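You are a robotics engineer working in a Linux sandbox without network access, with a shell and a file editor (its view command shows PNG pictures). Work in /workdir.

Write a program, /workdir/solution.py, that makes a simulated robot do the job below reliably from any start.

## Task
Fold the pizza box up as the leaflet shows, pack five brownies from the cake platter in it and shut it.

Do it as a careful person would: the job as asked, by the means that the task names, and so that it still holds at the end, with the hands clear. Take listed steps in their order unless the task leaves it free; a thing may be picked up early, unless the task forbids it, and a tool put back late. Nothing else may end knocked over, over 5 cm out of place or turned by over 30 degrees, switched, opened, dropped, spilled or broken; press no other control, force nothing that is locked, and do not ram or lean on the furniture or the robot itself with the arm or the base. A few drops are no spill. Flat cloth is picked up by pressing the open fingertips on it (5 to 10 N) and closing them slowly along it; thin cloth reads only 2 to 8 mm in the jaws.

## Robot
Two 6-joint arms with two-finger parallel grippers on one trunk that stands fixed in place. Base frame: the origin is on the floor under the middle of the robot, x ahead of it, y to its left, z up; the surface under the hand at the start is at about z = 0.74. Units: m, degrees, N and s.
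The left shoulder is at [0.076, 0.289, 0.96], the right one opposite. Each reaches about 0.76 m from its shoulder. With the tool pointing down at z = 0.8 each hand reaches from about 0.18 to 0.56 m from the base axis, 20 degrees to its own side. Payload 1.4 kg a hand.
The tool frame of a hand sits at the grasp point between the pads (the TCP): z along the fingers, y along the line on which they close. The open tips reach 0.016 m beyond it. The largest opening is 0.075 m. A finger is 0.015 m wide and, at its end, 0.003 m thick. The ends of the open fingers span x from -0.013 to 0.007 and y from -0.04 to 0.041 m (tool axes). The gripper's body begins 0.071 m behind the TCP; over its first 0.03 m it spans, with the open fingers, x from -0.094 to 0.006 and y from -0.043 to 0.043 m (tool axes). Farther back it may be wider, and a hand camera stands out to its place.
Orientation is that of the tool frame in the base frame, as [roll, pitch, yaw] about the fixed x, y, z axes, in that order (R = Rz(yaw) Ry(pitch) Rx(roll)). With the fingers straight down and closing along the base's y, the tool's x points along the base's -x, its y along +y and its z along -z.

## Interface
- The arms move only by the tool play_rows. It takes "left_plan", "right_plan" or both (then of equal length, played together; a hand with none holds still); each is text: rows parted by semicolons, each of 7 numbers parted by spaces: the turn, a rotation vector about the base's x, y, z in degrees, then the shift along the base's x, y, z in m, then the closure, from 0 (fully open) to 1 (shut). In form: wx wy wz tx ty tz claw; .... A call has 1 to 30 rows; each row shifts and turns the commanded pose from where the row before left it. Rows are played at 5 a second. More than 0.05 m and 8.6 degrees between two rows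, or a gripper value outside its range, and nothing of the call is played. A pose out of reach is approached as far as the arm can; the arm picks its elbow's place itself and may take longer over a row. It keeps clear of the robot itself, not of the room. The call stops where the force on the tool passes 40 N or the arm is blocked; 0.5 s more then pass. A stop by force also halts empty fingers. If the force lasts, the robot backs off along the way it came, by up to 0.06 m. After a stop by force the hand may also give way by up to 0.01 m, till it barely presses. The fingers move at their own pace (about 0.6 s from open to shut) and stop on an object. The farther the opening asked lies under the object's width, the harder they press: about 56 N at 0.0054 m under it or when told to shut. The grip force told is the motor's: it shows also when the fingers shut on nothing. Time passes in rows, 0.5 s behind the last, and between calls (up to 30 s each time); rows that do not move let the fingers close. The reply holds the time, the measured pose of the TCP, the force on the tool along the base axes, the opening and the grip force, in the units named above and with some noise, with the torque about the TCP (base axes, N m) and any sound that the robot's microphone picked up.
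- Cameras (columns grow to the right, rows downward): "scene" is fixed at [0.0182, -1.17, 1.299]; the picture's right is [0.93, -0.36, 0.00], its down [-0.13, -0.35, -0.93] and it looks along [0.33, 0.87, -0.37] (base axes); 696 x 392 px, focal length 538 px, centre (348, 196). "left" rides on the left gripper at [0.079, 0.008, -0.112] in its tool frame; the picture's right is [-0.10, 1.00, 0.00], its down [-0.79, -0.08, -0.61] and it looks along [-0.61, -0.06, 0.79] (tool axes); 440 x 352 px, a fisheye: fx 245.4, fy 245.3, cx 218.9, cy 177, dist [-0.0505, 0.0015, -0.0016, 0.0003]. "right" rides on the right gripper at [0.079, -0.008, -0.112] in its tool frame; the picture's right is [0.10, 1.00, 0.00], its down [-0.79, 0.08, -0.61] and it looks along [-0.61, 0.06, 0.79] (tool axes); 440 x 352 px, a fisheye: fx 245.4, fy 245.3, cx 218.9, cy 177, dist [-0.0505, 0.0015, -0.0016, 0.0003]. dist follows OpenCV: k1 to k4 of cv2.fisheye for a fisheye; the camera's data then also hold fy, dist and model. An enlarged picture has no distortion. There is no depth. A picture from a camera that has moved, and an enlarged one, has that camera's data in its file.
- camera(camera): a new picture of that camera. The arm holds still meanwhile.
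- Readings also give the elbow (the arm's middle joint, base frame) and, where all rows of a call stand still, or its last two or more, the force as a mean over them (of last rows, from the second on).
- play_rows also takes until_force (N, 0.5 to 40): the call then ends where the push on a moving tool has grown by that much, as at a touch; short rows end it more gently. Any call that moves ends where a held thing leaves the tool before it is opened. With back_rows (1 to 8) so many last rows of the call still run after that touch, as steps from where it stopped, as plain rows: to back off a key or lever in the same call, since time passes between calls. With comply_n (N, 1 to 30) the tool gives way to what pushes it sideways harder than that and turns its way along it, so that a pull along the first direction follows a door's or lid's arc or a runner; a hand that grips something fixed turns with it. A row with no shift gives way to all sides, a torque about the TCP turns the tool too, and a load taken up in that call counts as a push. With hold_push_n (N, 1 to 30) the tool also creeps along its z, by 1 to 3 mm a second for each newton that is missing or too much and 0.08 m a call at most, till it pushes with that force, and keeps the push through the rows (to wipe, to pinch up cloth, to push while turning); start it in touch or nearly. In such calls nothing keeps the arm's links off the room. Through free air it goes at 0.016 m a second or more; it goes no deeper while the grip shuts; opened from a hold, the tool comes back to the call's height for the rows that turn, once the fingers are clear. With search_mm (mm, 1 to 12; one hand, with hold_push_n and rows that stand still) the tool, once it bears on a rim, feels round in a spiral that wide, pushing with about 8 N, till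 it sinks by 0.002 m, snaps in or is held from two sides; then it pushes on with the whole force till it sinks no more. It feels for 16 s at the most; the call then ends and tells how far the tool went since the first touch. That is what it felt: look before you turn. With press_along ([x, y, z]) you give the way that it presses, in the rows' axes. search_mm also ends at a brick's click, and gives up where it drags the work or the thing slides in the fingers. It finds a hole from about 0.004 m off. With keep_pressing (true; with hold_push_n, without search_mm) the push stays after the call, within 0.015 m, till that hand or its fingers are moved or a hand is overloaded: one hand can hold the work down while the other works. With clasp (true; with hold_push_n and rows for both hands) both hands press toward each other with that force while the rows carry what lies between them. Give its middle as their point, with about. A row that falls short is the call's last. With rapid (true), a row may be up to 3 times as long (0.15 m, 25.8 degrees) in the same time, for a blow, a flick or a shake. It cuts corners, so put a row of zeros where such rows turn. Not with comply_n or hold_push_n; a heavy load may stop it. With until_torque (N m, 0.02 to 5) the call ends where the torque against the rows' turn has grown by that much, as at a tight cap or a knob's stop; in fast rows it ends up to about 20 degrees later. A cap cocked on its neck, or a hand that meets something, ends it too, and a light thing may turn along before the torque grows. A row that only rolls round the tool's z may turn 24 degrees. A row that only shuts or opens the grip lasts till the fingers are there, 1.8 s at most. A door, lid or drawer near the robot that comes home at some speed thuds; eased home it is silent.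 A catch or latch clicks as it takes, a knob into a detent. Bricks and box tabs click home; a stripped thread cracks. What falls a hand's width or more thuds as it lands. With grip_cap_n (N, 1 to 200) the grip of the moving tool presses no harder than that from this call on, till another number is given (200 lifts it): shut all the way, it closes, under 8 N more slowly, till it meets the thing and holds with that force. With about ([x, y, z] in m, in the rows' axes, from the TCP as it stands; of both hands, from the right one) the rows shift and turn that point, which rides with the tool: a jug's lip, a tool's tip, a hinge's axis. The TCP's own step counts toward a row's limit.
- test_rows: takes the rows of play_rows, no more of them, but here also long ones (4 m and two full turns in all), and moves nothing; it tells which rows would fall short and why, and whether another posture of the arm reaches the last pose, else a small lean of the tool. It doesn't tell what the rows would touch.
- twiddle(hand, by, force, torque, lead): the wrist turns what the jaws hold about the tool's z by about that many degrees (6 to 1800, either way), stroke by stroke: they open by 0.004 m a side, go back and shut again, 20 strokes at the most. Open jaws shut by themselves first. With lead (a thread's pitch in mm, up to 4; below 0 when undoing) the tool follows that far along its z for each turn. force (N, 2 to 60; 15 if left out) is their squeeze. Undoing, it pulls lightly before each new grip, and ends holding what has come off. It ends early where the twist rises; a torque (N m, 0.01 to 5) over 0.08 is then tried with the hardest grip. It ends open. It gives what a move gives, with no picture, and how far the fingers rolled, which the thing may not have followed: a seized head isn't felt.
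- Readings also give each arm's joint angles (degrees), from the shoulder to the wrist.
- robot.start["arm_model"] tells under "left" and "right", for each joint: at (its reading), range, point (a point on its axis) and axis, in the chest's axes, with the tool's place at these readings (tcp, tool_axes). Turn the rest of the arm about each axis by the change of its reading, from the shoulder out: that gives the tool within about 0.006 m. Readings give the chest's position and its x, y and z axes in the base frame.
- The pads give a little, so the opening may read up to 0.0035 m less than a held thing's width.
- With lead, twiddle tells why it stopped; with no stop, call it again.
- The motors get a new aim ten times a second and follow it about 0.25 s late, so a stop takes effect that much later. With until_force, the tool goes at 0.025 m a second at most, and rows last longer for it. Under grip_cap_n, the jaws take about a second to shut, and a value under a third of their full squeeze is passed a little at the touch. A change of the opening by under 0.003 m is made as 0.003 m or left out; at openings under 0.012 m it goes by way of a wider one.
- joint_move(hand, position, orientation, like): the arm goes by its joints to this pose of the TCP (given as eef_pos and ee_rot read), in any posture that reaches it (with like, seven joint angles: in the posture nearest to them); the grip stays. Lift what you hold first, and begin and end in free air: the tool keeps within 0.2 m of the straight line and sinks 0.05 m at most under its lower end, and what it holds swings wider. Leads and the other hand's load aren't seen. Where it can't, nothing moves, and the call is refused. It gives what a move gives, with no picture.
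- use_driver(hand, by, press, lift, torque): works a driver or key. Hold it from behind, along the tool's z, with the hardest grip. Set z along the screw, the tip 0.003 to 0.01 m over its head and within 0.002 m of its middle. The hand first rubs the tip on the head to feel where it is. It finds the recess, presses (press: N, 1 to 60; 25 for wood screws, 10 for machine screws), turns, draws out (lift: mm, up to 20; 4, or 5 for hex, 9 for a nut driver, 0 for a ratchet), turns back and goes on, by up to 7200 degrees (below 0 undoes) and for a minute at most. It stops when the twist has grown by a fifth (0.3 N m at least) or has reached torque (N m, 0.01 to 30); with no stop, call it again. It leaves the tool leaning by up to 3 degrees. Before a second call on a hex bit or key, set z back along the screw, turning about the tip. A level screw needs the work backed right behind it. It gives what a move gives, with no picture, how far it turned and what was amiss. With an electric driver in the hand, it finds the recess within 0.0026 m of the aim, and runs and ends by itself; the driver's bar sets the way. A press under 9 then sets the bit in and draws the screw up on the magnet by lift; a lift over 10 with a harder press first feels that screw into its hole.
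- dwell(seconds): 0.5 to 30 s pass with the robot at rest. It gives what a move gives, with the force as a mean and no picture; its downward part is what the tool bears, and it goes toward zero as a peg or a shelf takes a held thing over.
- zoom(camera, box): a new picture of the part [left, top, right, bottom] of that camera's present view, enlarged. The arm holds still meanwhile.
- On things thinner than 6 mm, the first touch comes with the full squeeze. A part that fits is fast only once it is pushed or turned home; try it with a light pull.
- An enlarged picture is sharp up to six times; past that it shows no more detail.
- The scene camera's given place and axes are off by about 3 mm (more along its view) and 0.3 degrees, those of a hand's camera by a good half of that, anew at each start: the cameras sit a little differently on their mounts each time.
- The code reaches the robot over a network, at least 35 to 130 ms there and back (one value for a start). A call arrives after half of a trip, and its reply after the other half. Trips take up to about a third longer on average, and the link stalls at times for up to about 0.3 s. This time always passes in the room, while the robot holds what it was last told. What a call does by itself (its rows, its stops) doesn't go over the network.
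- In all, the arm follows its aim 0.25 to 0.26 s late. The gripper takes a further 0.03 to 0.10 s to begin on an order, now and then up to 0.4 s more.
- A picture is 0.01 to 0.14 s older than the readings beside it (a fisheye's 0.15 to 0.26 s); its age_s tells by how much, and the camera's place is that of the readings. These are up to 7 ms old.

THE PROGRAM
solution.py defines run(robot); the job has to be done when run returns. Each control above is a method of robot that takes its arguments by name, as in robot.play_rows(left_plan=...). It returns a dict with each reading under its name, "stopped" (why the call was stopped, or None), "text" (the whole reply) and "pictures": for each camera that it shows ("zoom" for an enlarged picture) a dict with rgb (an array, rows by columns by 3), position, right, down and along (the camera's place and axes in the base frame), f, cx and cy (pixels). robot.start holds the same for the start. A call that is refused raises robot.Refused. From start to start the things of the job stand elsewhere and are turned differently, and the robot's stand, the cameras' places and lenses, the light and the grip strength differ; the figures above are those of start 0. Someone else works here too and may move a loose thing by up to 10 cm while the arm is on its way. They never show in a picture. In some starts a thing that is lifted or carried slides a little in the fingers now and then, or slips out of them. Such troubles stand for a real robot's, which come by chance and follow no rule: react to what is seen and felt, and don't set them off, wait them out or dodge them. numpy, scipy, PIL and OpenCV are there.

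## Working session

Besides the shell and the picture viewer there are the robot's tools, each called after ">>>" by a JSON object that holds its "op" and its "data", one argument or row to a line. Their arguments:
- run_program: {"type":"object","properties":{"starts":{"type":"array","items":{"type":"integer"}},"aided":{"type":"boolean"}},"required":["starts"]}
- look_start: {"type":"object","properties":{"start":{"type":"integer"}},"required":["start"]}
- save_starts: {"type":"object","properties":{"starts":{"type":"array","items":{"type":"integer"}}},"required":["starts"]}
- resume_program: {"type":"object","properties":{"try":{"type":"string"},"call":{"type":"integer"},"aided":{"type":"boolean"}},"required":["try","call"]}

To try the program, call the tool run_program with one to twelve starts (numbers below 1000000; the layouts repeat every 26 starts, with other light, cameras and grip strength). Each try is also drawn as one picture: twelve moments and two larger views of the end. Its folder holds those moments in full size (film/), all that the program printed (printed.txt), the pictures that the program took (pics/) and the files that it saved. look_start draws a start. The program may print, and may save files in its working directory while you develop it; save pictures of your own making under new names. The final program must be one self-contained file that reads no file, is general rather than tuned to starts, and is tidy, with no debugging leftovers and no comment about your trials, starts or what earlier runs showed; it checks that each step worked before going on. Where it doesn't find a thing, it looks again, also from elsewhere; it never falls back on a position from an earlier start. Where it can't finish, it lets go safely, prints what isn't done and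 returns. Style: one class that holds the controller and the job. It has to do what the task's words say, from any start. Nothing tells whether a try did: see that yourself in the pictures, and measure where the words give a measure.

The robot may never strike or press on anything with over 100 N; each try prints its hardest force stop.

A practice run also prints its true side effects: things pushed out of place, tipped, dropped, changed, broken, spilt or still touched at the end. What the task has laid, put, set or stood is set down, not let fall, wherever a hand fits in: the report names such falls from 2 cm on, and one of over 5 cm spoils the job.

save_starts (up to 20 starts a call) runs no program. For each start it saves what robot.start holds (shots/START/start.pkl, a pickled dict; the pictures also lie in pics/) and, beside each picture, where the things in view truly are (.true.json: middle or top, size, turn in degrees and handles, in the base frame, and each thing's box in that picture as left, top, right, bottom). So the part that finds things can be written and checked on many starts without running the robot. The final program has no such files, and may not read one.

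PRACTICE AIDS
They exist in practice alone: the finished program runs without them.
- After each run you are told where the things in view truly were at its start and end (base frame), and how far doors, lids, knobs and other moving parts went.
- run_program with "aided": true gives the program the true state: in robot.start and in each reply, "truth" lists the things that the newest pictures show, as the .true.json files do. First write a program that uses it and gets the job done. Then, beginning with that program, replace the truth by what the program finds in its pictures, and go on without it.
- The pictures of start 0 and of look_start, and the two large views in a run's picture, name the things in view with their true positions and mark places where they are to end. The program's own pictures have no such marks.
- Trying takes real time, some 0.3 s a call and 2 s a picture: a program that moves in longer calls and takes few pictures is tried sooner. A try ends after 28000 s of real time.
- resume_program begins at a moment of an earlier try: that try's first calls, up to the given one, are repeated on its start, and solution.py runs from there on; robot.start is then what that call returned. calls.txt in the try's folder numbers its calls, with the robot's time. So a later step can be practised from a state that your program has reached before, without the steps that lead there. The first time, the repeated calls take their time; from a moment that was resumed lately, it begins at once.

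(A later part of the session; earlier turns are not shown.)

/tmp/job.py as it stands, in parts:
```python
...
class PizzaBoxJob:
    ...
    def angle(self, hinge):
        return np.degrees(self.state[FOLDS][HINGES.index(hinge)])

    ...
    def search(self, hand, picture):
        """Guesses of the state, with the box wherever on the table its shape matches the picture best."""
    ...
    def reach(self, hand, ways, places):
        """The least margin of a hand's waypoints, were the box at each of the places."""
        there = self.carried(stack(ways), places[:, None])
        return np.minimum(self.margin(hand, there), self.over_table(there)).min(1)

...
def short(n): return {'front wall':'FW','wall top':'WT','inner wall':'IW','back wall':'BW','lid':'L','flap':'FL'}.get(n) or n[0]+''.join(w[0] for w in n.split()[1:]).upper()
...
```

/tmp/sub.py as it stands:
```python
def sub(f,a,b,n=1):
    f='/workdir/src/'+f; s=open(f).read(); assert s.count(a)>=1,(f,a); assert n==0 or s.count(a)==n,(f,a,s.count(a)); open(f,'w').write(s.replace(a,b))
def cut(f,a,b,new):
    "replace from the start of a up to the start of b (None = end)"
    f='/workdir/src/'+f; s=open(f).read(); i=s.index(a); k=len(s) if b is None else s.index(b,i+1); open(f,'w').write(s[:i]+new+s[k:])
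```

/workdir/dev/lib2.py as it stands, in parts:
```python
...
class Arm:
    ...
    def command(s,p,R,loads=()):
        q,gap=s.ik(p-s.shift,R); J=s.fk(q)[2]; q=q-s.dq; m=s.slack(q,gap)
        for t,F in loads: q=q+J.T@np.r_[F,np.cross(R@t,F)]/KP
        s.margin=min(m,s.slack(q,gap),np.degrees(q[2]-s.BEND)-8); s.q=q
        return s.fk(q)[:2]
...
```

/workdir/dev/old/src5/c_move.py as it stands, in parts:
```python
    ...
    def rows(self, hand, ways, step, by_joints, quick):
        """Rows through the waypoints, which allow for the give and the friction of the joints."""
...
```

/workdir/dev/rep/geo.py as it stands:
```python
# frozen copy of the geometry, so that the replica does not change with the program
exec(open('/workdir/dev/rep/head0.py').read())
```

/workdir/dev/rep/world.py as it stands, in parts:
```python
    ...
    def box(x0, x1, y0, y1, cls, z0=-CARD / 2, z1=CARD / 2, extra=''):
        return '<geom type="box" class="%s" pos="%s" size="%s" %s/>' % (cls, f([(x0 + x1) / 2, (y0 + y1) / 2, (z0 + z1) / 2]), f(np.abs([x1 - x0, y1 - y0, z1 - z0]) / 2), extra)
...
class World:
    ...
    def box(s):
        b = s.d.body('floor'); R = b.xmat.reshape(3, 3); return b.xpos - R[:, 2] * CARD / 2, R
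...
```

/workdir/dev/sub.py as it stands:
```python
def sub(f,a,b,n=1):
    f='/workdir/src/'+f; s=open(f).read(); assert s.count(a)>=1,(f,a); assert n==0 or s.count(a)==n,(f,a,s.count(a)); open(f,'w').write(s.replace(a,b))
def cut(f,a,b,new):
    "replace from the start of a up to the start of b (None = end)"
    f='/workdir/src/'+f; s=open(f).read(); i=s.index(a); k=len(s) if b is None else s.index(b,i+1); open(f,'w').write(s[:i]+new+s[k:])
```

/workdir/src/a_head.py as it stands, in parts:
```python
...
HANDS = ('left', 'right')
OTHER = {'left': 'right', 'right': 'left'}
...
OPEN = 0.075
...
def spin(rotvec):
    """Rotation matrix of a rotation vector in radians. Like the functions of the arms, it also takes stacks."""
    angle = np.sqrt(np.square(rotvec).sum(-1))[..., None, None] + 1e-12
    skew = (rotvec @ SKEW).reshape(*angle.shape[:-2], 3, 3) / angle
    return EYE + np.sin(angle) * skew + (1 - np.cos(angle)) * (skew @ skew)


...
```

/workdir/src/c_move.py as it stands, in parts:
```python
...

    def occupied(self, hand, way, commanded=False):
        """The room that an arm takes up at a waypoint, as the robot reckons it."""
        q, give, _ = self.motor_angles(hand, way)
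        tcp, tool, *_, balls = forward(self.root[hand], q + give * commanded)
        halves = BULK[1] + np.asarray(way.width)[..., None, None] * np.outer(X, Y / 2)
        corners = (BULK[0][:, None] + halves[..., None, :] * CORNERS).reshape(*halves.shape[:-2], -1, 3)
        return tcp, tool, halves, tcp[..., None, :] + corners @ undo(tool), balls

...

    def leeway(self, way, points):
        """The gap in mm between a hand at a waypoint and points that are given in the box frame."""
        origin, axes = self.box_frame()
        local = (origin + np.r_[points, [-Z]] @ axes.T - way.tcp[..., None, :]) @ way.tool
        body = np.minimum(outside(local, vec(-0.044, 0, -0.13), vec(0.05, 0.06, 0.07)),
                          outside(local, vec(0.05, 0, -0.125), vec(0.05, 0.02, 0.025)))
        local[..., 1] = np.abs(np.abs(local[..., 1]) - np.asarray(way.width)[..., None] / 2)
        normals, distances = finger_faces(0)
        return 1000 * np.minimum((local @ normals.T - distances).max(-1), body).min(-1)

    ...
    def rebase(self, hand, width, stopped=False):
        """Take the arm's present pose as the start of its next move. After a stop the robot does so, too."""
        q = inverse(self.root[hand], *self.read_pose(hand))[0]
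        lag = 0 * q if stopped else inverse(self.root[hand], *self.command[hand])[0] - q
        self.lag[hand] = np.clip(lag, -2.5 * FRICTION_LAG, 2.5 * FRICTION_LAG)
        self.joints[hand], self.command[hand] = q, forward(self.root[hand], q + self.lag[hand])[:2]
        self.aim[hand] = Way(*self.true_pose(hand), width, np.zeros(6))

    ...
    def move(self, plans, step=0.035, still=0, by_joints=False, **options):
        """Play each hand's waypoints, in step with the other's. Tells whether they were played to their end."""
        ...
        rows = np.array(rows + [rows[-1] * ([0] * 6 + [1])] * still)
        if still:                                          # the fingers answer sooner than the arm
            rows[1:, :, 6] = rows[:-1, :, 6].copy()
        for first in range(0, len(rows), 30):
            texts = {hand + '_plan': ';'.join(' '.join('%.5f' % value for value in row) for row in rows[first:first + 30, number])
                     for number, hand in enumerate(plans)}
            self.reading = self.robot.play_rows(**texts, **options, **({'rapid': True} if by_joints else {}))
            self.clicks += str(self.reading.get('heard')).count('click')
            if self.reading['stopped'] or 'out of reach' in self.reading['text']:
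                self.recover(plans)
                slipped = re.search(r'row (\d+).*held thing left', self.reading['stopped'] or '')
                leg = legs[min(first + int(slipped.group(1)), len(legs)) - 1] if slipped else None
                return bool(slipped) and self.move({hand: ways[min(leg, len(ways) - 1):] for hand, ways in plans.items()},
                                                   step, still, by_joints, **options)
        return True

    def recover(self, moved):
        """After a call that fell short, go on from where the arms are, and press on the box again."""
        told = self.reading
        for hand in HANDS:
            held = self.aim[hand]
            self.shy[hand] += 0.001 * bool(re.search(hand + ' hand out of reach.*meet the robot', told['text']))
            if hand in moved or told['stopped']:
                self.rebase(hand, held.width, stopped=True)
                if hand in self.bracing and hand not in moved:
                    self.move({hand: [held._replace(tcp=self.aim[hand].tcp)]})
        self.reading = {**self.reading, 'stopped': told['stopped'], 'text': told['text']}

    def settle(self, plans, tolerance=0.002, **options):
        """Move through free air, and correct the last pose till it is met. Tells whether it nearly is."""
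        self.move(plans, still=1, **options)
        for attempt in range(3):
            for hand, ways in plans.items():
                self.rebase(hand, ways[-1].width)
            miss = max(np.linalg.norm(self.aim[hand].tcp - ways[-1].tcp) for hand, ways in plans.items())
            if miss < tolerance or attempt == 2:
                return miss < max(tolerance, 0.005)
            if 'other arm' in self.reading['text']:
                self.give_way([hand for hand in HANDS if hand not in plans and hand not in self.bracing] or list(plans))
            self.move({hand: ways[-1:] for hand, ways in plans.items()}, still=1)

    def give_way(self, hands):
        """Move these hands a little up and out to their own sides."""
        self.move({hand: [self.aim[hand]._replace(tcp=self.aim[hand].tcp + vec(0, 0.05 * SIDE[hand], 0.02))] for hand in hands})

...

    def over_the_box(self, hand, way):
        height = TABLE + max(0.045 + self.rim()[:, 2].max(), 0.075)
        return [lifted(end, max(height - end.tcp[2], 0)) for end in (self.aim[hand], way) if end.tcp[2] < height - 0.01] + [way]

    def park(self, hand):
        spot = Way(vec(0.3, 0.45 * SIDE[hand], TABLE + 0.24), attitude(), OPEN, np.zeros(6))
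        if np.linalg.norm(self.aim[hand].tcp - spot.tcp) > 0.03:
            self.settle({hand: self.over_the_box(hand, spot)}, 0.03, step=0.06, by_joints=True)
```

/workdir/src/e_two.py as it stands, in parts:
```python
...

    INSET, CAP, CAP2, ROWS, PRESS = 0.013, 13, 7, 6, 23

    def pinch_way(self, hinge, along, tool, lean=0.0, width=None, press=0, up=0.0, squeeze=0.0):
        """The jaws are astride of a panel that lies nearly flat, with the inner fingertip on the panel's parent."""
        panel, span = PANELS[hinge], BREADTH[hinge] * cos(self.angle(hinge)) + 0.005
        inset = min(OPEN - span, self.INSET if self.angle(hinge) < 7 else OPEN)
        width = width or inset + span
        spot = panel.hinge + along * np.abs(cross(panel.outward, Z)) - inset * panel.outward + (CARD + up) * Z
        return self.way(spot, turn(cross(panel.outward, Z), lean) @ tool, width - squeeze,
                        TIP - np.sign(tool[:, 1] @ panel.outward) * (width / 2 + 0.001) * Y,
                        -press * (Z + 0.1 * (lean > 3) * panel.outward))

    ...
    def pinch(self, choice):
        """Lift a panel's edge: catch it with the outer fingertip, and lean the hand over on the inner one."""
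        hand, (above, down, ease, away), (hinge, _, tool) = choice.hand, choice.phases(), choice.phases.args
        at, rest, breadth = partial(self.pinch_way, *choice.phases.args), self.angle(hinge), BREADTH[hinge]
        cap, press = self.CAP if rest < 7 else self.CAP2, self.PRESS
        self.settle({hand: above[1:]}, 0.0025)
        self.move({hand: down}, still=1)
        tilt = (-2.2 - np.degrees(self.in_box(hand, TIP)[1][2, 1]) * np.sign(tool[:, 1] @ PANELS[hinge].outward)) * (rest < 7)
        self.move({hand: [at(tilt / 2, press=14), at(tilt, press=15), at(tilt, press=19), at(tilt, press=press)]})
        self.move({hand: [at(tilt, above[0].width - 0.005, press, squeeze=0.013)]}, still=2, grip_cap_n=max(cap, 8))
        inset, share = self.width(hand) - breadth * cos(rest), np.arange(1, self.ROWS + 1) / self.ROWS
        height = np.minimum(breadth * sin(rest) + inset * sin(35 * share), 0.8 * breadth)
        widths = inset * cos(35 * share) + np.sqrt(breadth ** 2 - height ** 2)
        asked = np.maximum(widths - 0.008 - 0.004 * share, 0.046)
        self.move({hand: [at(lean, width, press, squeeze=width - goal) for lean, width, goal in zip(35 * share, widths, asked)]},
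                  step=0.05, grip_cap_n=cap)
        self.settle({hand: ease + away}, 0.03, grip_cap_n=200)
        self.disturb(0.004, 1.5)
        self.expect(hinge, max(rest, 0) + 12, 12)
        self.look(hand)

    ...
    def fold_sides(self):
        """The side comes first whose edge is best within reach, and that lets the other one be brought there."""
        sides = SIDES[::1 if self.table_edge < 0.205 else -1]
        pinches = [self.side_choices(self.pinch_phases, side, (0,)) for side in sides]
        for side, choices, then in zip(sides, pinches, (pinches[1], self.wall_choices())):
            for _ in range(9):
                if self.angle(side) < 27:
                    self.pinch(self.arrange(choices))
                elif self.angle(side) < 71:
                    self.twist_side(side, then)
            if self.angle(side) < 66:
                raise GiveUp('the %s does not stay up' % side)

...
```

```bash
cd /workdir; cat /tmp/w5.py; cat /tmp/w4.py; cat src/f_wall.py; tail -3 /tmp/w5.out
```

```text
exec(open('/tmp/w4.py').read().split('X0=')[0])
XA=np.array([[98,72,10,50,1.1,-2],[94,77,38,66,1,-2],[86,78,45,56,1.6,-1],[80,59,26,50,0,-5],[78,52,22,47,0,-10],[70,44,14,40,1,-10],[70,32,6,36,0,-6],[.12,5,44,0,0,0]],float)
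SA=np.array([[2,2,3,0,.4,.4],[2.5,2.5,4,2,.5,.5],[3,3,4,3,.6,.5],[3,2,4,3,.7,1.2],[3,2,4,3,.8,2],[3,2,4,3,.8,2],[3,3,4,3,.7,1.5],[.03,0,0,0,0,0]],float)
def rollA(j,x,rounds=2):
    j.peak('fFE'); j.peak('nFE'); t=j.w.t; p0=j.w.place(); gain,more,low=x[7,:3]; bias=[0]; ok=[True]
    def at(w,extra=0): return j.wall_way(-1,w[0],w[1],w[2],np.clip(w[3],0,75),w[4]+bias[0],w[5]-extra,x=-8)
    def tip(): return 1000*j.in_box('left',TIP-j.width('left')/2*Y)[0]
    def steer(*W,extra=0):
        ok[0]&=j.move({'left':[at(w,extra) for w in W]},step=.008,still=1); bias[0]=np.clip(bias[0]+gain*(tip()[1]-W[-1][0]),-3,3)
    steer(x[0],x[1]); steer(x[2])
    for n in range(rounds):
        steer(x[3]); steer(x[4],extra=n*more); steer(x[5],extra=n*more)
        if tip()[2]<low: break
    steer(x[6]); a=j.A('FW','WT','IW'); tot=a.sum(); ear=max(j.peak('fFE'),j.peak('nFE')); e=max(j.A('fFE','nFE')); j.bias_=bias[0]
    good=tot>215 and a[0]>80 and e<94
    return good+np.clip((min(tot,228)-170)/58,0,1)*(a[0]>60)+good*np.clip((a[1]-60)/50,0,.5)-np.clip(ear-95,0,35)/50-(not ok[0])-.25*n,good,*a,ear,n,j.w.t-t
def worlds(n,first=0):
    J=[]
    for seed in range(first,first+999):
        j=prepare(seed); a=j.A('FW','WT','IW')
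        if a[0]>42 and a[1]>50: J.append(j)
        if len(J)==n: print('seeds to',seed,flush=True); return J
if __name__=='__main__':
    J=worlds(36); x=evolve(lambda w,x:rollA(J[w],x),XA,SA,len(J),60,pairs=18,rate=.6,name='/tmp/evoA'); print(x.round(1))
exec(open('/workdir/dev/rep/lab.py').read())
def prepare(seed,S=None,E=None):
    r=np.random.default_rng(seed); u=r.uniform; E=E or u(58,84)
    j=setup(seed,(.37+u(-.015,.015),u(-.03,.03),u(-3,3)),dict(fS=S or u(71,85),nS=S or u(71,85),fFE=E+u(-4,4),nFE=E+u(-4,4),fBE=88,nBE=88,FW=0,WT=u(10,18),IW=2),edge=.58,
            mu_card=u(.35,.6),mu_pad=u(.75,1.1),fw=u(.62,.85),moment=u(.8,1.15),band=u(.06,.12),**vary(seed))
    j.jump('right',lifted(j.brace_way('right'),.02)); j.jump('left',lifted(j.hook_phases()[0][1],.01)); j.brace('right')
    above,rise,over,away=j.hook_phases()
    j.settle({'left':above[1:]},.002); j.move({'left':rise},step=.012); j.move({'left':over[:2]},step=.012); j.E=E
    return j
X0=np.array([[98,72,10,50,1.1,-2],[94,77,38,66,1,-2],[84,78,45,56,2,-1],[77,58,26,50,1,-6],[76,52,22,50,0,-12],[68,45,17,47,0,-12],[70,32,6,38,0,-6],[81,22,-3,25,-1,-3],[91,22,-8,16,-4,-2],[93,12,-8,14,-7,-20],[14,.12,6,44,0,0]],float)
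def roll(j,x):
    j.peak('fFE'); j.peak('nFE'); t=j.w.t; p0=j.w.place(); cap,gain,more,low=x[10,:4]; bias=[0]; ok=[True]
    def at(w,extra=0): return j.wall_way(-1,w[0],w[1],w[2],np.clip(w[3],0,75),w[4]+bias[0],w[5]-extra,x=-8)
    def tip(): return 1000*j.in_box('left',TIP-j.width('left')/2*Y)[0]
    def steer(*W,extra=0):
        ok[0]&=j.move({'left':[at(w,extra) for w in W]},step=.008,still=1); bias[0]=np.clip(bias[0]+gain*(tip()[1]-W[-1][0]),-3,3)
    steer(x[0],x[1]); steer(x[2]); steer(x[3]); n=0
    for n in range(4):
        steer(x[4],extra=n*more/2); steer(x[5],extra=min(n,2)*more)
        if tip()[2]<low: break
    steer(x[6]); steer(x[7]); ok=ok[0]
    w=at(x[8]); ok=ok and j.move({'left':[w._replace(width=max(w.width-.012,0))]},step=.008,still=3,grip_cap_n=max(cap,8)) and j.move({'left':[at(x[9])._replace(width=0)]},step=.006,still=3)
    a=j.A('FW','WT','IW'); w=j.width('left'); j.move({'left':[j.wall_way(-1,85,18,-4,27,x=-8)]},still=2,grip_cap_n=200); b=j.A('FW','WT','IW'); ear=max(j.peak('fFE'),j.peak('nFE'))
    held=b[0]>85 and b[1]+b[2]>170; tot=min(a[0],90)+a[1]+a[2]; moved=np.abs(j.w.place()-p0)@[100,100,.2]
    score=held+.5*(b[1]>80)*held+np.clip((tot-150)/120,0,1)*2+(tot>262)*np.clip((a[1]-68)/12,0,1)-np.clip(ear-100,0,30)/60-(not ok)-.3*max(moved-.5,0)-.1*n
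    return score,held,sum(j.w.clicked),tot,a[1],ear,ok,n,w*1e3,j.w.t-t
if __name__=='__main__':
    for seed in range(int(sys.argv[1]),99):
        j=prepare(seed,S=76,E=70); a=j.A('FW','WT','IW')
        if a[0]>44 and a[1]>45: break
    print(seed,a); cine(j,.6,y0=40,y1=180,z1=100,k=1.4); print(np.round(roll(j,X0 if len(sys.argv)<3 else np.load(sys.argv[2])),1)); print(len(j.frames)); j.save(6,pick=slice(4,28))

    # ------------------------------------------------------------ the front wall

    def wall_way(self, finger, y, z, lean, width, push=0, lift=0, squeeze=0, x=-16):
        """The tip of the outer (1) or inner (-1) finger is at y, z across the front wall. Lengths are in mm."""
        return self.way(vec(x, y, z) / 1000, turn(X, -lean) @ attitude(), (width - squeeze) / 1000,
                        TIP + finger * width / 2000 * Y, vec(0, -push, lift))

    def wall_choices(self):
        return [Choice(0, 'left', lambda: self.pinch_phases('inner wall', -0.022, attitude()) + self.hook_phases() + self.roll_phases())]

    def lift_inner_wall(self):
        """Pinch the inner wall till its edge stays off the table, so that a finger can get under it."""
        for _ in range(5):
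            if self.angle('wall top') + self.angle('inner wall') < 13:
                self.expect('wall top', 2, 2)
                self.pinch(self.arrange([Choice(0, 'left', partial(self.pinch_phases, 'inner wall', -0.022, attitude()))]))

    def hook_phases(self):
        """Waypoints to get under the inner wall, to draw it over till the wall's top is creased, and to let go."""
        at = partial(self.wall_way, -1, x=-8)
        return [[at(222, 60, 40, 0), at(220, 10, 40, 0)],
                [at(218, 3, 40, 0), at(218, 3, 40, 0, 0, -2), at(217, 3, 40, 0, 0, -2), at(214, 3, 40, 0, 1, -1), at(201, 5, 40, 0, 2.5),
                 at(197, 30, 20, 0, 2.5), at(186, 54, -5, 0, 2, -0.5), at(161, 75, -20, 0, 1.6, -1), at(132, 82, -24, 0, 1.3, -1)],
                [at(112, 78, -24, 0, 1.2, -1.3), at(101, 74, -15, 0, 1.2, -1.8), at(94, 68, 5, 30, 1.1, -2.2), at(93, 66, 10, 34, 1.1, -2.2)],
                [at(104, 82, 10, 30), at(135, 105, 10, 30), at(160, 125, 10, 30)]]

    def roll_phases(self):
        """Waypoints to raise the front wall, to bring the inner wall down over the ears, to squeeze it home and to let go."""
        outer, inner = partial(self.wall_way, 1), partial(self.wall_way, -1)
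        return [[outer(215, 85, 48, 75), outer(190, 30, 48, 75), outer(168, 12, 48, 75)],
                [outer(141, 14, 48, 75, 0.5, 0.5), outer(134, 27, 48, 75, 1.5, 1.8), outer(121, 37, 52, 75, 3, 1.5),
                 outer(110, 43, 58, 75, 3.5, 0.5)],
                [outer(110, 43, 58, 53, 3.3), inner(74, 80, 48, 54, 2.5, -1), inner(65, 60, 27, 56, 0, -5)],
                [inner(63, 50, 20, 52, -0.5, -10), inner(63, 48, 20, 52, -0.5, -16), inner(63, 46, 20, 52, -0.5, -22)],
                [inner(66, 38, 12, 42, -1.5, -5), inner(78, 24, 3, 28, 0, -3), inner(88, 20, 0, 16, 0, -2)],
                [inner(93, 19, 0, 10, 0, -2, 10)],
                [inner(85, 18, 0, 27), inner(85, 100, 0, 27)]]

    def lock_phases(self, across=-0.016):
        """Waypoints to come over the top of the rolled wall, to press it down, and to come away."""
        def at(z, press=0):
            return self.way(vec(across, 0.096, z), attitude(-90), 0, force=-press * Z)

        return [[at(0.1), at(0.07)], [at(0.06), at(0.055, 3), at(0.054, 10), at(0.054, 18), at(0.054, 27)], [at(0.056, 5), at(0.07), at(0.12)]]

    def face_wall(self, phases):
        """Have the right hand hold the box's floor down, and the left one stand ready at the front wall."""
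        return self.arrange([Choice(0, 'left', phases)], braced=True).phases()

    def hook(self):
        above, rise, over, away = self.face_wall(lambda: self.hook_phases() + self.roll_phases())[:4]
        if self.settle({'left': above}, 0.002) and self.move({'left': rise}, step=0.012):
            self.move({'left': over}, step=0.012, still=2)
        self.settle({'left': away}, 0.03, step=0.02)
        self.disturb(0.003, 1)
        for hinge, guess in (('front wall', (22, 14)), ('wall top', (45, 18)), ('inner wall', (2, 3))):
            self.expect(hinge, *guess)
        self.look('left')

    def roll(self):
        """Roll the wall over the ears. Tells whether its two layers have come together."""
        above, rise, over, press, down, home, away = self.face_wall(self.roll_phases)
        if self.settle({'left': above}, 0.003) and self.move({'left': rise + over}, step=0.008, still=1):
            for way in press + press[-1:] * 3:
                if self.in_box('left', TIP - self.width('left') / 2 * Y)[0][2] > 0.042:
                    self.move({'left': [way]}, step=0.008, still=6)
            for way in down:
                self.move({'left': [way]}, step=0.008, still=3)
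            for _ in range(3):
                self.move({'left': home}, still=12, grip_cap_n=200)
                if self.holds_wall():
                    break
        rolled = self.holds_wall()
        self.settle({'left': away}, 0.03)
        self.disturb(0.003, 1)
        for hinge, angle in (('front wall', 90), ('wall top', 72), ('inner wall', 107)):
            self.expect(hinge, *((angle, 3) if rolled else (48, 14)))
        return rolled

    def holds_wall(self):
        return 0.0065 < self.width('left') < 0.0102

    def lock(self):
        """Press the wall's top down till both tabs have clicked into their slots."""
        self.let_go()
        for across in (-0.016, 0.05, -0.05):
            above, down, away = self.arrange([Choice(0, 'left', partial(self.lock_phases, across))]).phases()
            if self.settle({'left': above[1:]}, 0.002):
                self.move({'left': down[:3]}, step=0.008, still=6)
                self.move({'left': down[3:]}, step=0.012, still=10)
            self.settle({'left': away}, 0.03)
            for hinge in ('wall top', 'inner wall'):
                self.expect(hinge, 90, 3)
            if self.clicks >= 2:
                return True
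        return False

    def fold_front_wall(self):
        self.clicks = 0
        for attempt in range(6):
            if attempt and self.angle('wall top') < 30:
                self.lift_inner_wall()
            if self.angle('wall top') < 30:
                self.hook()
            if self.angle('wall top') >= 30 and self.roll():
                for hinge in SIDES + EARS[2:]:
                    self.expect(hinge, 89, 2)
                if self.lock():
                    return
        raise GiveUp('the front wall does not lock')
41 1622s [  1.4   0.6  87.3  70.3  42.9 102.2   0.2  14.8]
42 1659s [  1.6   0.8  88.1  76.3  52.6 104.7   0.2  15.3]
43 1700s [  1.6   0.7  89.1  78.2  53.8 105.1   0.3  15.6]
```

```bash
cd /workdir; grep -n "glide\|occupied\|between\|give_way\|bracing\|park(" src/g_lid.py src/h_pack.py src/i_shut.py src/f_wall.py src/b_see.py; grep -n "out of reach" -B3 -A10 dev/rep/world.py | head -90
```

```text
src/g_lid.py:60:            self.glide('left', self.wall_grip(100, opening))
src/g_lid.py:72:        self.bracing.clear()
src/g_lid.py:80:        self.bracing.add('left')
src/g_lid.py:84:        self.bracing.clear()
src/g_lid.py:157:            self.glide('right', Way(vec(0.36, -0.33, TABLE + 0.26), attitude(-35, roll=72), 0, np.zeros(6)), 0.03)
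src/h_pack.py:59:            self.park(OTHER[hand])
src/h_pack.py:60:            self.glide(hand, choice.phases()[0], 0.01)
src/h_pack.py:128:        self.glide(hand, choice.phases()[0])
src/h_pack.py:142:            self.park(OTHER[hand])
src/i_shut.py:26:        self.park('right')
src/i_shut.py:30:        self.glide('right', lifted(under[0], 0.12))
src/i_shut.py:54:        self.park('right')
src/i_shut.py:69:            self.park('right')
src/i_shut.py:74:            self.park(hand)
src/b_see.py:32:        self.aim, self.command, self.joints, self.bracing = {}, {}, {}, set()
190-                if np.any(R[i, :6]):
191-                    end = c[0] + R[i, 3:6], spin(np.radians(R[i, :3])) @ c[1]; why = s.barred(h, *end)
192-                    if why:
193:                        if why not in text: text += '\n%s hand out of reach in row %d: %s' % (h, i + 1, why); s.events.append((s.t, h, why))
194-                    else: s.cmd[h] = end; step[h] = s.qc[h], inverse(s.root[h], *end)[0]; s.qc[h] = step[h][1]; s.off[h] = s.bias(h, s.read_q(h))
195-            for j, share in enumerate((.5, 1)):
196-                for h, R in rows.items():
197-                    q = None if step[h] is None else step[h][0] + share * (step[h][1] - step[h][0]) + s.off[h]
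198-                    s.queue.append((s.t + .1 * j + .14, h, q, None)); s.queue.append((s.t + .06, h, None, OPEN * (1 - R[i, 6])))
199-            s.queue.sort(key=lambda e: e[0]); s.advance(0.2)
200-            for h, R in rows.items():
201-                w = OPEN * (1 - R[i, 6])
202-                if step[h] is None and abs(w - claw[h]) > .001 and all(v is None for v in step.values()):
203-                    for _ in range(8):
```

```bash
cd /workdir; sed -n 176,222p dev/rep/world.py; grep -n "BULK\|BALL\|CORNERS" src/*.py dev/rep/*.py dev/*.py | cut -c1-170; cat dev/rep/lab.py
```

```text
                for pts, rad in ((corners, 0), (balls, BALL)): gaps += [outside((pts - p) @ R, mid, hv[k]).min() - rad for k, mid in enumerate(BULK[0])]
            was, s.gap = getattr(s, 'gaps', {}).get(h, 1), min(gaps); s.gaps = {**getattr(s, 'gaps', {}), h: s.gap}
            if s.gap < 0 and s.gap < was: s.gaps[h] = was; return 'it would meet the other arm'
    def play_rows(s, left_plan=None, right_plan=None, rapid=False, grip_cap_n=None):
        rows = {h: np.array([r.split() for r in p.split(';')], float) for h, p in (('left', left_plan), ('right', right_plan)) if p}; n = len(list(rows.values())[0]); k = 3 if rapid else 1
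        for R in rows.values():
            if len(R) != n or n > 30 or np.linalg.norm(R[:, :3], axis=1).max() > 8.6 * k or np.linalg.norm(R[:, 3:6], axis=1).max() > .05 * k or not np.isfinite(R).all(): raise s.Refused('rows')
        for h in rows:
            if grip_cap_n: s.cap[h] = min(grip_cap_n, 56)
        s.advance(0.08); text = ''; claw = {h: s.wgoal[h] for h in rows}
        for i in range(n):
            step = {}
            for h, R in rows.items():
                c = s.cmd[h]; step[h] = None
                if np.any(R[i, :6]):
                    end = c[0] + R[i, 3:6], spin(np.radians(R[i, :3])) @ c[1]; why = s.barred(h, *end)
                    if why:
                        if why not in text: text += '\n%s hand out of reach in row %d: %s' % (h, i + 1, why); s.events.append((s.t, h, why))
                    else: s.cmd[h] = end; step[h] = s.qc[h], inverse(s.root[h], *end)[0]; s.qc[h] = step[h][1]; s.off[h] = s.bias(h, s.read_q(h))
            for j, share in enumerate((.5, 1)):
                for h, R in rows.items():
                    q = None if step[h] is None else step[h][0] + share * (step[h][1] - step[h][0]) + s.off[h]
                    s.queue.append((s.t + .1 * j + .14, h, q, None)); s.queue.append((s.t + .06, h, None, OPEN * (1 - R[i, 6])))
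            s.queue.sort(key=lambda e: e[0]); s.advance(0.2)
            for h, R in rows.items():
                w = OPEN * (1 - R[i, 6])
                if step[h] is None and abs(w - claw[h]) > .001 and all(v is None for v in step.values()):
                    for _ in range(8):
                        if abs(s.d.qvel[s.av[h][-1] + 1]) < .002: break
                        s.advance(0.2)
                claw[h] = w
            for h in HANDS:
                F = np.linalg.norm(s.wrench(h)[:3]); s.hardest = max(s.hardest, F); lagging = np.linalg.norm(s.cmd[h][0] - forward(s.root[h], s.read_q(h))[0])
                if F > 40 or (lagging > .11 and np.abs(s.d.qvel[s.av[h]]).max() < .05):
                    s.queue = []; s.events.append((s.t, h, 'stop %.0f' % F))
                    for g in HANDS:
                        s.qc[g] = s.read_q(g); s.cmd[g] = forward(s.root[g], s.qc[g])[:2]; s.d.ctrl[s.act[g]] = s.qc[g] + s.off[g]
                    s.advance(0.5); return s.reply('in row %d the force on the %s hand passed its limit (%.0f N)' % (i + 1, h, F), text)
        s.advance(0.5); return s.reply(None, text)
    def dwell(s, seconds): s.advance(seconds + .5); return s.reply()
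    # ---- pictures
    def rays(s, h):
        if (s.n % 26, h) not in RAYS:
            c = s.cams[h]; v, u = np.indices((352, 440)); p = np.stack([(u - c['cx']) / c['f'], (v - c['cy']) / c['fy']], -1); r = np.linalg.norm(p, axis=-1) + 1e-9
            a = np.linspace(0, 1.6, 400); th = np.interp(r, a * np.polyval([*c['dist'][::-1], 1], a ** 2), a)
            RAYS[s.n % 26, h] = np.concatenate([p * (np.sin(th) / r)[..., None], np.cos(th)[..., None]], -1).reshape(-1, 3)
        return RAYS[s.n % 26, h]
src/a_head.py:94:CORNERS = np.array([corner for corner in product((-1, 0, 1), repeat=3) if corner.count(0) < 2])
src/a_head.py:97:BULK = (np.array([[-0.035, 0, -0.03], [-0.048, 0, -0.092], [0.067, 0, -0.13]]),
src/a_head.py:99:BALLS = np.array([[0.67, 0.33, 0, 0], [0.44, 0.56, 0, 0], [0.2, 0.8, 0, 0], [0, 1, 0, 0], [0, 0.1, 0.9, 0], [0, 0.1, -0.1, 1]])
src/a_head.py:100:BALL = 0.036
src/a_head.py:134:    balls = BALLS @ np.stack([elbow, wrist, centre, centre - 0.068 * link[..., 0]], -2)
src/c_move.py:62:        halves = BULK[1] + np.asarray(way.width)[..., None, None] * np.outer(X, Y / 2)
src/c_move.py:63:        corners = (BULK[0][:, None] + halves[..., None, :] * CORNERS).reshape(*halves.shape[:-2], -1, 3)
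src/c_move.py:69:        gaps = [np.linalg.norm(one[4][..., None, :] - other[4][..., None, :, :], axis=-1).min((-1, -2)) - 2 * BALL]
src/c_move.py:71:            for points, radius in ((corners, 0), (balls, BALL)):
src/c_move.py:73:                gaps += [outside(local, middle, halves[..., k, None, :]).min(-1) - radius for k, middle in enumerate(BULK[0])]
dev/rep/head0.py:92:CORNERS = np.array([corner for corner in product((-1, 0, 1), repeat=3) if corner.count(0) < 2])
dev/rep/head0.py:95:BULK = (np.array([[-0.035, 0, -0.03], [-0.048, 0, -0.092], [0.067, 0, -0.13]]),
dev/rep/head0.py:97:BALLS = np.array([[0.67, 0.33, 0, 0], [0.44, 0.56, 0, 0], [0.2, 0.8, 0, 0], [0, 1, 0, 0], [0, 0.1, 0.9, 0], [0, 0.1, -0.1, 1]])
dev/rep/head0.py:98:BALL = 0.036
dev/rep/head0.py:132:    balls = BALLS @ np.stack([elbow, wrist, centre, centre - 0.068 * link[..., 0]], -2)
dev/rep/world.py:168:            tcp, tool, *_, balls = forward(s.root[h], q); halves = BULK[1] + 2 * s.d.qpos[s.fq[h][0]] * np.outer(X, Y / 2)
dev/rep/world.py:169:            return tcp, tool, halves, tcp + (BULK[0][:, None] + halves[:, None] * CORNERS).reshape(-1, 3) @ tool.T, balls
dev/rep/world.py:174:            b = room(OTHER[h], s.read_q(OTHER[h])); gaps = [np.linalg.norm(a[4][:, None] - b[4], axis=-1).min() - 2 * BALL]
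dev/rep/world.py:176:                for pts, rad in ((corners, 0), (balls, BALL)): gaps += [outside((pts - p) @ R, mid, hv[k]).min() - rad for k, mid in enumerate(BULK[0
dev/ko3.py:18:    c=(mid[:,None]+half[:,:,None]*CORNERS).reshape(len(w),-1,3); tcp,tool=F[0]
# stage experiments in the replica, with an oracle in place of the pictures
import sys,os,time,io; os.environ['OMP_NUM_THREADS']=os.environ['OPENBLAS_NUM_THREADS']='1'
sys.path[:0]=['/workdir/dev/rep','/tmp']
import world, job, multiprocessing as mp
from job import *
cv2.setNumThreads(1); os.makedirs('/tmp/rep/x',exist_ok=True); os.chdir('/tmp/rep/x')
class Lab(Dev):
    NOISE=1.0; ANGLE=2.0
    def keep(s): pass
    def learn_fingertips(s,*a): pass
    def snap(s,hand): s.reading={**s.reading,**s.robot.camera(camera=hand)}; return s.reading['pictures'][hand]
    def observe(s,hand,picture):
        if not s.w.blind: return super().observe(hand,picture)
        w,r=s.w,s.rng; o,R=w.box(); p=w.place(); tilt=np.arcsin(-R[2,1]); s.reset(TILT,tilt if s.state[TILT] else 0,0.01*(s.state[TILT]>0))
        o=o+R@(0.103*Y)-turn(Z,p[2])@(0.103*Y)
        s.reset(BOX,vec(*o[:2],np.radians(p[2]))+(s.bias+r.normal(size=3)*.6)*vec(.0012,.0012,.006)*s.NOISE,[.001,.001,.005])
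        for h,a in w.angles().items():
            if s.doubt(h)>1 or abs(a-s.angle(h))>5: s.expect(h,a+r.normal()*s.ANGLE*(abs(a)>3),2)
        s.sighted.add(hand); s.say(s.head(),'SEE'); return True
    def jump(s,hand,way):
        q=s.motor_angles(hand,way)[0]; s.w.put_hand(hand,*forward(s.root[hand],q)[:2],way.width); s.w.advance(.1); s.reading=s.w.reply(); s.rebase(hand,way.width,True)
    def shot(s,text=''):
        if s.views is None: return
        im=np.concatenate([s.w.view(**v) for v in s.views],0); a=s.w.angles()
        for k,t in enumerate(('%.1f %s'%(s.w.t,text),' '.join('%s%.0f'%(n,s.A(n)) for n in s.show))): cv2.putText(im,t,(2,11+12*k),0,.38,(255,255,0),1)
        s.frames.append(im)
    def film(s,every,views,show):
        s.views,s.show=views,show; s.next=0
        def hook(w):
            if every and w.t>=s.next: s.next=w.t+every; s.shot()
        s.w.hook=hook
    def save(s,cols=5,name='/tmp/a.png',pick=slice(None)):
        F=s.frames[pick]; F=F+[0*F[0]]*(-len(F)%cols); cv2.imwrite(name,np.concatenate([np.concatenate(F[i:i+cols],1) for i in range(0,len(F),cols)],0)[...,::-1])
    def A(s,*names): a=s.w.angles(); return vec(*[a[n] for n in HINGES if short(n) in names]) if len(names)>1 else [a[n] for n in HINGES if short(n)==names[0]][0]
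    def peak(s,name):
        i=[short(n) for n in HINGES].index(name); v=np.degrees(s.w.peak[i]); s.w.peak[i]=-9; return v
def setup(seed,place=None,rests={},cls=None,log=False,blind=True,edge=None,**P):
    w=world.World(seed,blind=blind,**P); rests={[n for n in HINGES if short(n)==k][0]:v for k,v in rests.items()}
    if edge is not None:
        dx=edge-(w.m.geom('platter').pos[0]-.035)
        for g in ('table','platter'): w.m.geom(g).pos[0]+=dx
        for i in range(5): w.d.qpos[w.m.jnt_qposadr[w.m.body('b%d'%i).jntadr[0]]]+=dx
        w.m.bvh_aabb[w.m.body_bvhadr[0]:][:w.m.body_bvhnum[0],3]+=abs(dx)
    j=(cls or Lab)(w); j.w=w; j.rng=r=np.random.default_rng(seed+77); j.bias=r.normal(size=3); j.frames=[]; j.views=None
    j.out=sys.stdout if log is True else open(log or '/dev/null','w')
    for h in HANDS:
        j.reset(ARM[h],w.err[h]+np.r_[np.zeros(12),r.normal(size=3)*.001*j.NOISE,np.zeros(6)],ARM_SPREAD*.1); j.jump(h,Way(vec(.3,.45*SIDE[h],.98),attitude(),OPEN,np.zeros(6)))
    if place is not None or rests: w.set_box(w.place() if place is None else vec(*place),rests); w.advance(.6)
    j.platter_edge=w.m.geom('platter').pos[0]-.036; j.table_edge=j.platter_edge-.35
    j.loose=[vec(*w.d.body('b%d'%i).xpos[:2],0,.9) for i in range(5)]
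    b=w.blind; w.blind=True; j.observe('left',None); j.observe('right',None); w.blind=b; w.peak[:]=0; j.reading=w.reply(); return j
def _call(a):
    try: return _F(*a) if isinstance(a,tuple) else _F(a)
    except GiveUp as e: return 'GIVEUP %s'%e
def pmap(f,args):
    global _F; _F=f
    with mp.get_context('fork').Pool(2) as p: return p.map(_call,list(args),1)
def tips(j,h):
    p,R=j.w.tool(h); o,B=j.w.box(); w=j.w.d.qpos[j.w.fq[h]]
    return [((p+R@vec(-.001,k*(w[i]+.001),.016)-o)@B*1e3) for i,k in enumerate((1,-1))]
def con(j,least=.5,skip=('table',)):
    nm=lambda n:short(n) if n in HINGES else n.replace('left','L').replace('right','R')
    return ' '.join('%s/%s:%.0f'%(nm(a),nm(b),v) for (a,b),v in j.w.contacts(least).items() if not(('table' in (a,b) or 'platter' in (a,b)) and not(a[:4] in('left','righ') or b[:4] in('left','righ'))))
def sweep(f,ranges,n,seed0=0,fmt='%5.2f',bins=4):
    """f(seed, params) -> score(s). Prints the mean score in each quarter of each parameter's range."""
    r=np.random.default_rng(seed0+5); K=[{k:(v[r.integers(len(v))] if isinstance(v,list) else r.uniform(*v)) for k,v in ranges.items()} for _ in range(n)]
    t=time.time(); R=pmap(f,[(seed0+i,k) for i,k in enumerate(K)]); ok=[i for i,x in enumerate(R) if not isinstance(x,str)]; S=np.array([R[i] for i in ok],float).reshape(len(ok),-1); K=[K[i] for i in ok]
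    print('n',len(ok),'of',n,'mean',*[fmt%v for v in S.mean(0)],'%.0fs'%(time.time()-t)); pickle.dump((K,S,ok),open('/tmp/sweep.pkl','wb'))
    for k,v in ranges.items():
        b=np.array([v.index(x[k]) if isinstance(v,list) else int((x[k]-v[0])/(v[1]-v[0])*bins) for x in K]); m=len(v) if isinstance(v,list) else bins
        print('%-8s %-18s'%(k,str(v).replace(' ','')),' | '.join(' '.join(fmt%S[b==i,c].mean() for i in range(m) if (b==i).any()) for c in range(S.shape[1])),flush=True)
    return K,S
def vary(seed):
    r=np.random.default_rng(seed+999); return dict(imp=r.choice([.995,.998,.999]),impratio=r.choice([3,10,30]),density=r.uniform(.5,.85))
def marg(cond=lambda k,s,i:True,fmt='%5.2f',bins=4):
    K,S,ok=pickle.load(open('/tmp/sweep.pkl','rb')); I=[n for n in range(len(K)) if cond(K[n],S[n],ok[n])]; K=[K[n] for n in I]; S=S[I]; print('n',len(I),'mean',*[fmt%v for v in S.mean(0)])
    for k in K[0]:
        v=[x[k] for x in K]; u=sorted(set(v),key=str if isinstance(v[0],str) else None); b=np.array([u.index(x) for x in v]) if len(u)<8 else np.argsort(np.argsort(v))*bins//len(v)
        print('%-8s %-18s'%(k,str(u).replace(' ','') if len(u)<8 else '%.3g..%.3g'%(u[0],u[-1])),' | '.join(' '.join(fmt%S[b==i,c].mean() for i in range(b.max()+1)) for c in range(S.shape[1])))
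def section(j,text='',y0=30,y1=200,z1=125,k=1.15):
    """Side view (Y-Z) of the wall, the front ears and the left fingers."""
    w=j.w; o,B=w.box(); im=np.full((int(z1*k)+6,int((y1-y0)*k),3),255,np.uint8); px=lambda P:np.round(np.c_[(P[:,1]*1e3-y0)*k,(z1-P[:,2]*1e3)*k]*8).astype(np.int32)
    def geom(g,c,fill):
        m,d=w.m,w.d; t=m.geom_type[g]
        v=m.mesh_vert[m.mesh_vertadr[m.geom_dataid[g]]:][:m.mesh_vertnum[m.geom_dataid[g]]] if t==7 else m.geom_size[g]*np.array(list(product((-1,1),repeat=3)))
        H=cv2.convexHull(px((v@d.geom_xmat[g].reshape(3,3).T+d.geom_xpos[g]-o)@B))
        cv2.fillPoly(im,[H],c,cv2.LINE_AA,3) if fill else cv2.polylines(im,[H],True,c,1,cv2.LINE_AA,3)
    for name,c,fill in (('floor',(200,170,120),1),('front wall',(200,120,0),1),('wall top',(0,0,0),1),('inner wall',(0,150,0),1),('far front ear',(255,0,0),0),('near front ear',(0,0,255),0),('leftf1',(90,90,90),0),('leftf-1',(90,90,90),0),('rightf1',(190,90,190),0),('rightf-1',(190,90,190),0)):
        for g in np.nonzero(w.m.geom_bodyid==w.m.body(name).id)[0]: geom(g,c,fill)
    a=j.A('FW','WT','IW'); cv2.putText(im,'%.0f %.0f %.0f E%.0f %.0f'%(*a,j.A('fFE'),j.A('nFE')),(2,10),0,.36,(0,0,0),1); cv2.putText(im,'%.1f S%.0f %.0f %s'%(w.t,j.A('fS'),j.A('nS'),text),(2,22),0,.36,(0,0,0),1); im[:,-1]=0; im[-1]=0; j.frames.append(im)
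def cine(j,every,**k):
    j.next=j.w.t
    def hook(w):
        if w.t>=j.next: j.next=w.t+every; section(j,**k)
    j.w.hook=hook
def fresh(f,args):
    """Each call in a new fork, so that prepared worlds stay as they are."""
    global _F; _F=f
    with mp.get_context('fork').Pool(2,maxtasksperchild=1) as p: return p.map(_call,list(args),1)
def evolve(f,x,sigma,worlds,gens,pairs=24,rate=.5,name='/tmp/evo',fmt=lambda x:x.round(1).tolist()):
    """f(world, x) -> (score, extras...). Antithetic search; sigma 0 keeps an entry fixed."""
    r=np.random.default_rng(int(time.time())); x=np.array(x,float); sigma=np.array(sigma,float); v=0*x; t=time.time()
    for g in range(gens):
        if os.path.exists(name+'.stop'): break
        E=r.normal(size=(pairs,)+x.shape); W=r.permutation(np.arange(max(pairs,worlds))%worlds)[:pairs]
        R=fresh(f,[(w,x+k*sigma*e) for w,e in zip(W,E) for k in (1,-1)]); n=max(len(a) for a in R if not isinstance(a,str)); R=np.array([[0]*n if isinstance(a,str) else a for a in R],float)
        d=R[0::2,0]-R[1::2,0]; d=np.clip(d/(np.abs(d).mean()+.05),-2.5,2.5); v=.4*v+rate*np.tensordot(d,E,1)/pairs; x=x+sigma*v
        print(g,'%.0fs'%(time.time()-t),R.mean(0).round(2),flush=True); np.save(name+'.npy',x)
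    return x
```

```bash
cd /workdir; cp -r src /tmp/src_16; python3 - <<'E'
exec(open('/tmp/sub.py').read())
cut('c_move.py','    def occupied(self','    def leeway(self','')
sub('c_move.py','''            if self.reading['stopped'] or 'out of reach' in self.reading['text']:
                self.recover(plans)
                slipped = re.search(r'row (\\d+).*held thing left', self.reading['stopped'] or '')
                leg = legs[min(first + int(slipped.group(1)), len(legs)) - 1] if slipped else None
                return bool(slipped) and self.move({hand: ways[min(leg, len(ways) - 1):] for hand, ways in plans.items()},
                                                   step, still, by_joints, **options)
        return True
''','''            stopped, short = self.reading['stopped'], re.search(r'out of reach[^(]*\\(row (\\d+)', self.reading['text'])
            if stopped:
                self.recover(plans)
                slipped = re.search(r'row (\\d+).*held thing left', stopped)
                leg = legs[min(first + int(slipped.group(1)), len(legs)) - 1] if slipped else None
                return bool(slipped) and self.move({hand: ways[min(leg, len(ways) - 1):] for hand, ways in plans.items()},
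                                                   step, still, by_joints, **options)
            if short:
                for number, hand in enumerate(plans):
                    self.take_back(hand, rows[first + int(short.group(1)) - 1:, number])
                return False
        return True

    def take_back(self, hand, rows):
        """Strike from the record of a hand's command the rows that were not played: all but a part of the first."""
        told = re.search(hand + r' hand out of reach(.*?)short by ([\\d.]+) m and ([\\d.]+) deg', self.reading['text'])
        lacking = np.hypot(float(told.group(2)), 0.002 * float(told.group(3))) if told else 0
        rows[0] *= lacking / max(np.linalg.norm(rows[0, :6] * np.repeat([0.002, 1], 3)), lacking, 1e-6)
        self.shy[hand] += 0.001 * bool(told and 'meet the robot' in told.group(1))
        (tcp, tool), held = self.command[hand], self.aim[hand]
        for row in rows[::-1]:
            tcp, tool = tcp - row[3:6], spin(-np.radians(row[:3])) @ tool
        self.rebase(hand, held.width)
        self.command[hand], self.aim[hand] = (tcp, tool), self.aim[hand]._replace(wrench=held.wrench)
''')
cut('c_move.py','    def recover(self','    def over_the_box(self','''    def recover(self, moved):
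        """After a stop, go on from where the arms are, and press on the box again."""
        for hand in HANDS:
            held = self.aim[hand]
            self.rebase(hand, held.width, stopped=True)
            if hand in self.bracing and hand not in moved:
                self.move({hand: [held._replace(tcp=self.aim[hand].tcp)]})

    def settle(self, plans, tolerance=0.002, **options):
        """Move through free air, and correct the last pose till it is met. Tells whether it nearly is."""
        for _ in range(3):
            if self.move(plans, still=1, **options):
                for hand, ways in plans.items():
                    self.rebase(hand, ways[-1].width)
            miss = max(np.linalg.norm(self.aim[hand].tcp - ways[-1].tcp) for hand, ways in plans.items())
            if miss < tolerance:
                break
            plans, options = {hand: ways[-1:] for hand, ways in plans.items()}, {}
        return miss < max(tolerance, 0.005)

    def glide(self, hand, way, tolerance=0.02, **others):
        """Travel to a waypoint in free air, over the top of the box. The other hand travels along, or is parked if idle."""
        if not others and OTHER[hand] not in self.bracing:
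            self.park(OTHER[hand])
        return self.settle({name: self.over_the_box(name, end) for name, end in {hand: way, **others}.items()},
                           tolerance, step=0.06, by_joints=True)

''')
sub('e_two.py','''    INSET, CAP, CAP2, ROWS, PRESS = 0.013, 13, 7, 6, 23

''','')
sub('e_two.py','self.INSET if self.angle(hinge) < 7 else OPEN)','0.017 if self.angle(hinge) < 7 else OPEN)')
sub('e_two.py','cap, press = self.CAP if rest < 7 else self.CAP2, self.PRESS','cap, press = 14 if rest < 7 else 10, 22')
sub('e_two.py','grip_cap_n=max(cap, 8))','grip_cap_n=cap)')
sub('e_two.py','np.arange(1, self.ROWS + 1) / self.ROWS','np.linspace(0, 1, 10)[1:]')
sub('e_two.py','if self.angle(side) < 27:','if self.angle(side) < 16:')
E
grep -n "stopped\|\.reading\['text'\]" src/*.py | grep -v c_move; sed -n 88,102p src/a_head.py; grep -n "others\|glide(" src/*.py | cut -c1-200; grep -n "^import\|^from\|exec" dev/rep/world.py
```

```text
src/b_see.py:34:            self.rebase(hand, self.width(hand), stopped=True)
    (0.004, 0.04, 0.012), (0.004, 0.05, -0.03), (-0.035, 0.054, -0.029), (-0.093, 0.06, -0.063), (0.004, 0.061, -0.058),
    (-0.092, 0.023, -0.095), (0.004, 0.035, -0.104), (0.042, 0.003, -0.135), (0.097, 0.002, -0.124), (-0.052, 0.036, -0.203))])
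LEDGE = vec(0, 0, 0.8295), vec(0.144, 1, 0.0255)           # its middle and half size
COLUMN = vec(0, 0, -0.03), vec(0.05, 0.06, 0.09)           # the same for the foot of each arm, from its root
POLE = vec(-0.055, 0)                                      # an upright between the arms
LEDGE_GAP = 0.024
CORNERS = np.array([corner for corner in product((-1, 0, 1), repeat=3) if corner.count(0) < 2])
# Each arm is kept out of boxes round the other hand (middles and half sizes in its tool frame), and out of balls
# along the other arm (mixtures of its elbow, its two wrist joints and the end of the wrist's motor).
BULK = (np.array([[-0.035, 0, -0.03], [-0.048, 0, -0.092], [0.067, 0, -0.13]]),
        np.array([[0.042, 0.012, 0.045], [0.058, 0.07, 0.012], [0.034, 0.005, 0.023]]))
BALLS = np.array([[0.67, 0.33, 0, 0], [0.44, 0.56, 0, 0], [0.2, 0.8, 0, 0], [0, 1, 0, 0], [0, 0.1, 0.9, 0], [0, 0.1, -0.1, 1]])
BALL = 0.036


src/c_move.py:7:        self.glide(hand, Way(vec(x, y * SIDE[hand], TABLE + height), attitude(yaw * SIDE[hand], pitch), OPEN, np.zeros(6)))
src/c_move.py:169:    def glide(self, hand, way, tolerance=0.02, **others):
src/c_move.py:171:        if not others and OTHER[hand] not in self.bracing:
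src/c_move.py:173:        return self.settle({name: self.over_the_box(name, end) for name, end in {hand: way, **others}.items()},
src/d_job.py:80:            self.glide(choice.hand, choice.phases()[0][0])
src/d_job.py:97:        self.glide(mover.hand, mover.phases()[0][0])
src/e_two.py:199:        self.glide('left', self.way(vec(0, 0.13, 0.15), attitude(-80), OPEN))
src/g_lid.py:60:            self.glide('left', self.wall_grip(100, opening))
src/g_lid.py:157:            self.glide('right', Way(vec(0.36, -0.33, TABLE + 0.26), attitude(-35, roll=72), 0, np.zeros(6)), 0.03)
src/h_pack.py:60:            self.glide(hand, choice.phases()[0], 0.01)
src/h_pack.py:128:        self.glide(hand, choice.phases()[0])
src/i_shut.py:30:        self.glide('right', lifted(under[0], 0.12))
2:import mujoco, pickle, json, glob, copy, numpy as np
3:from geo import *
```

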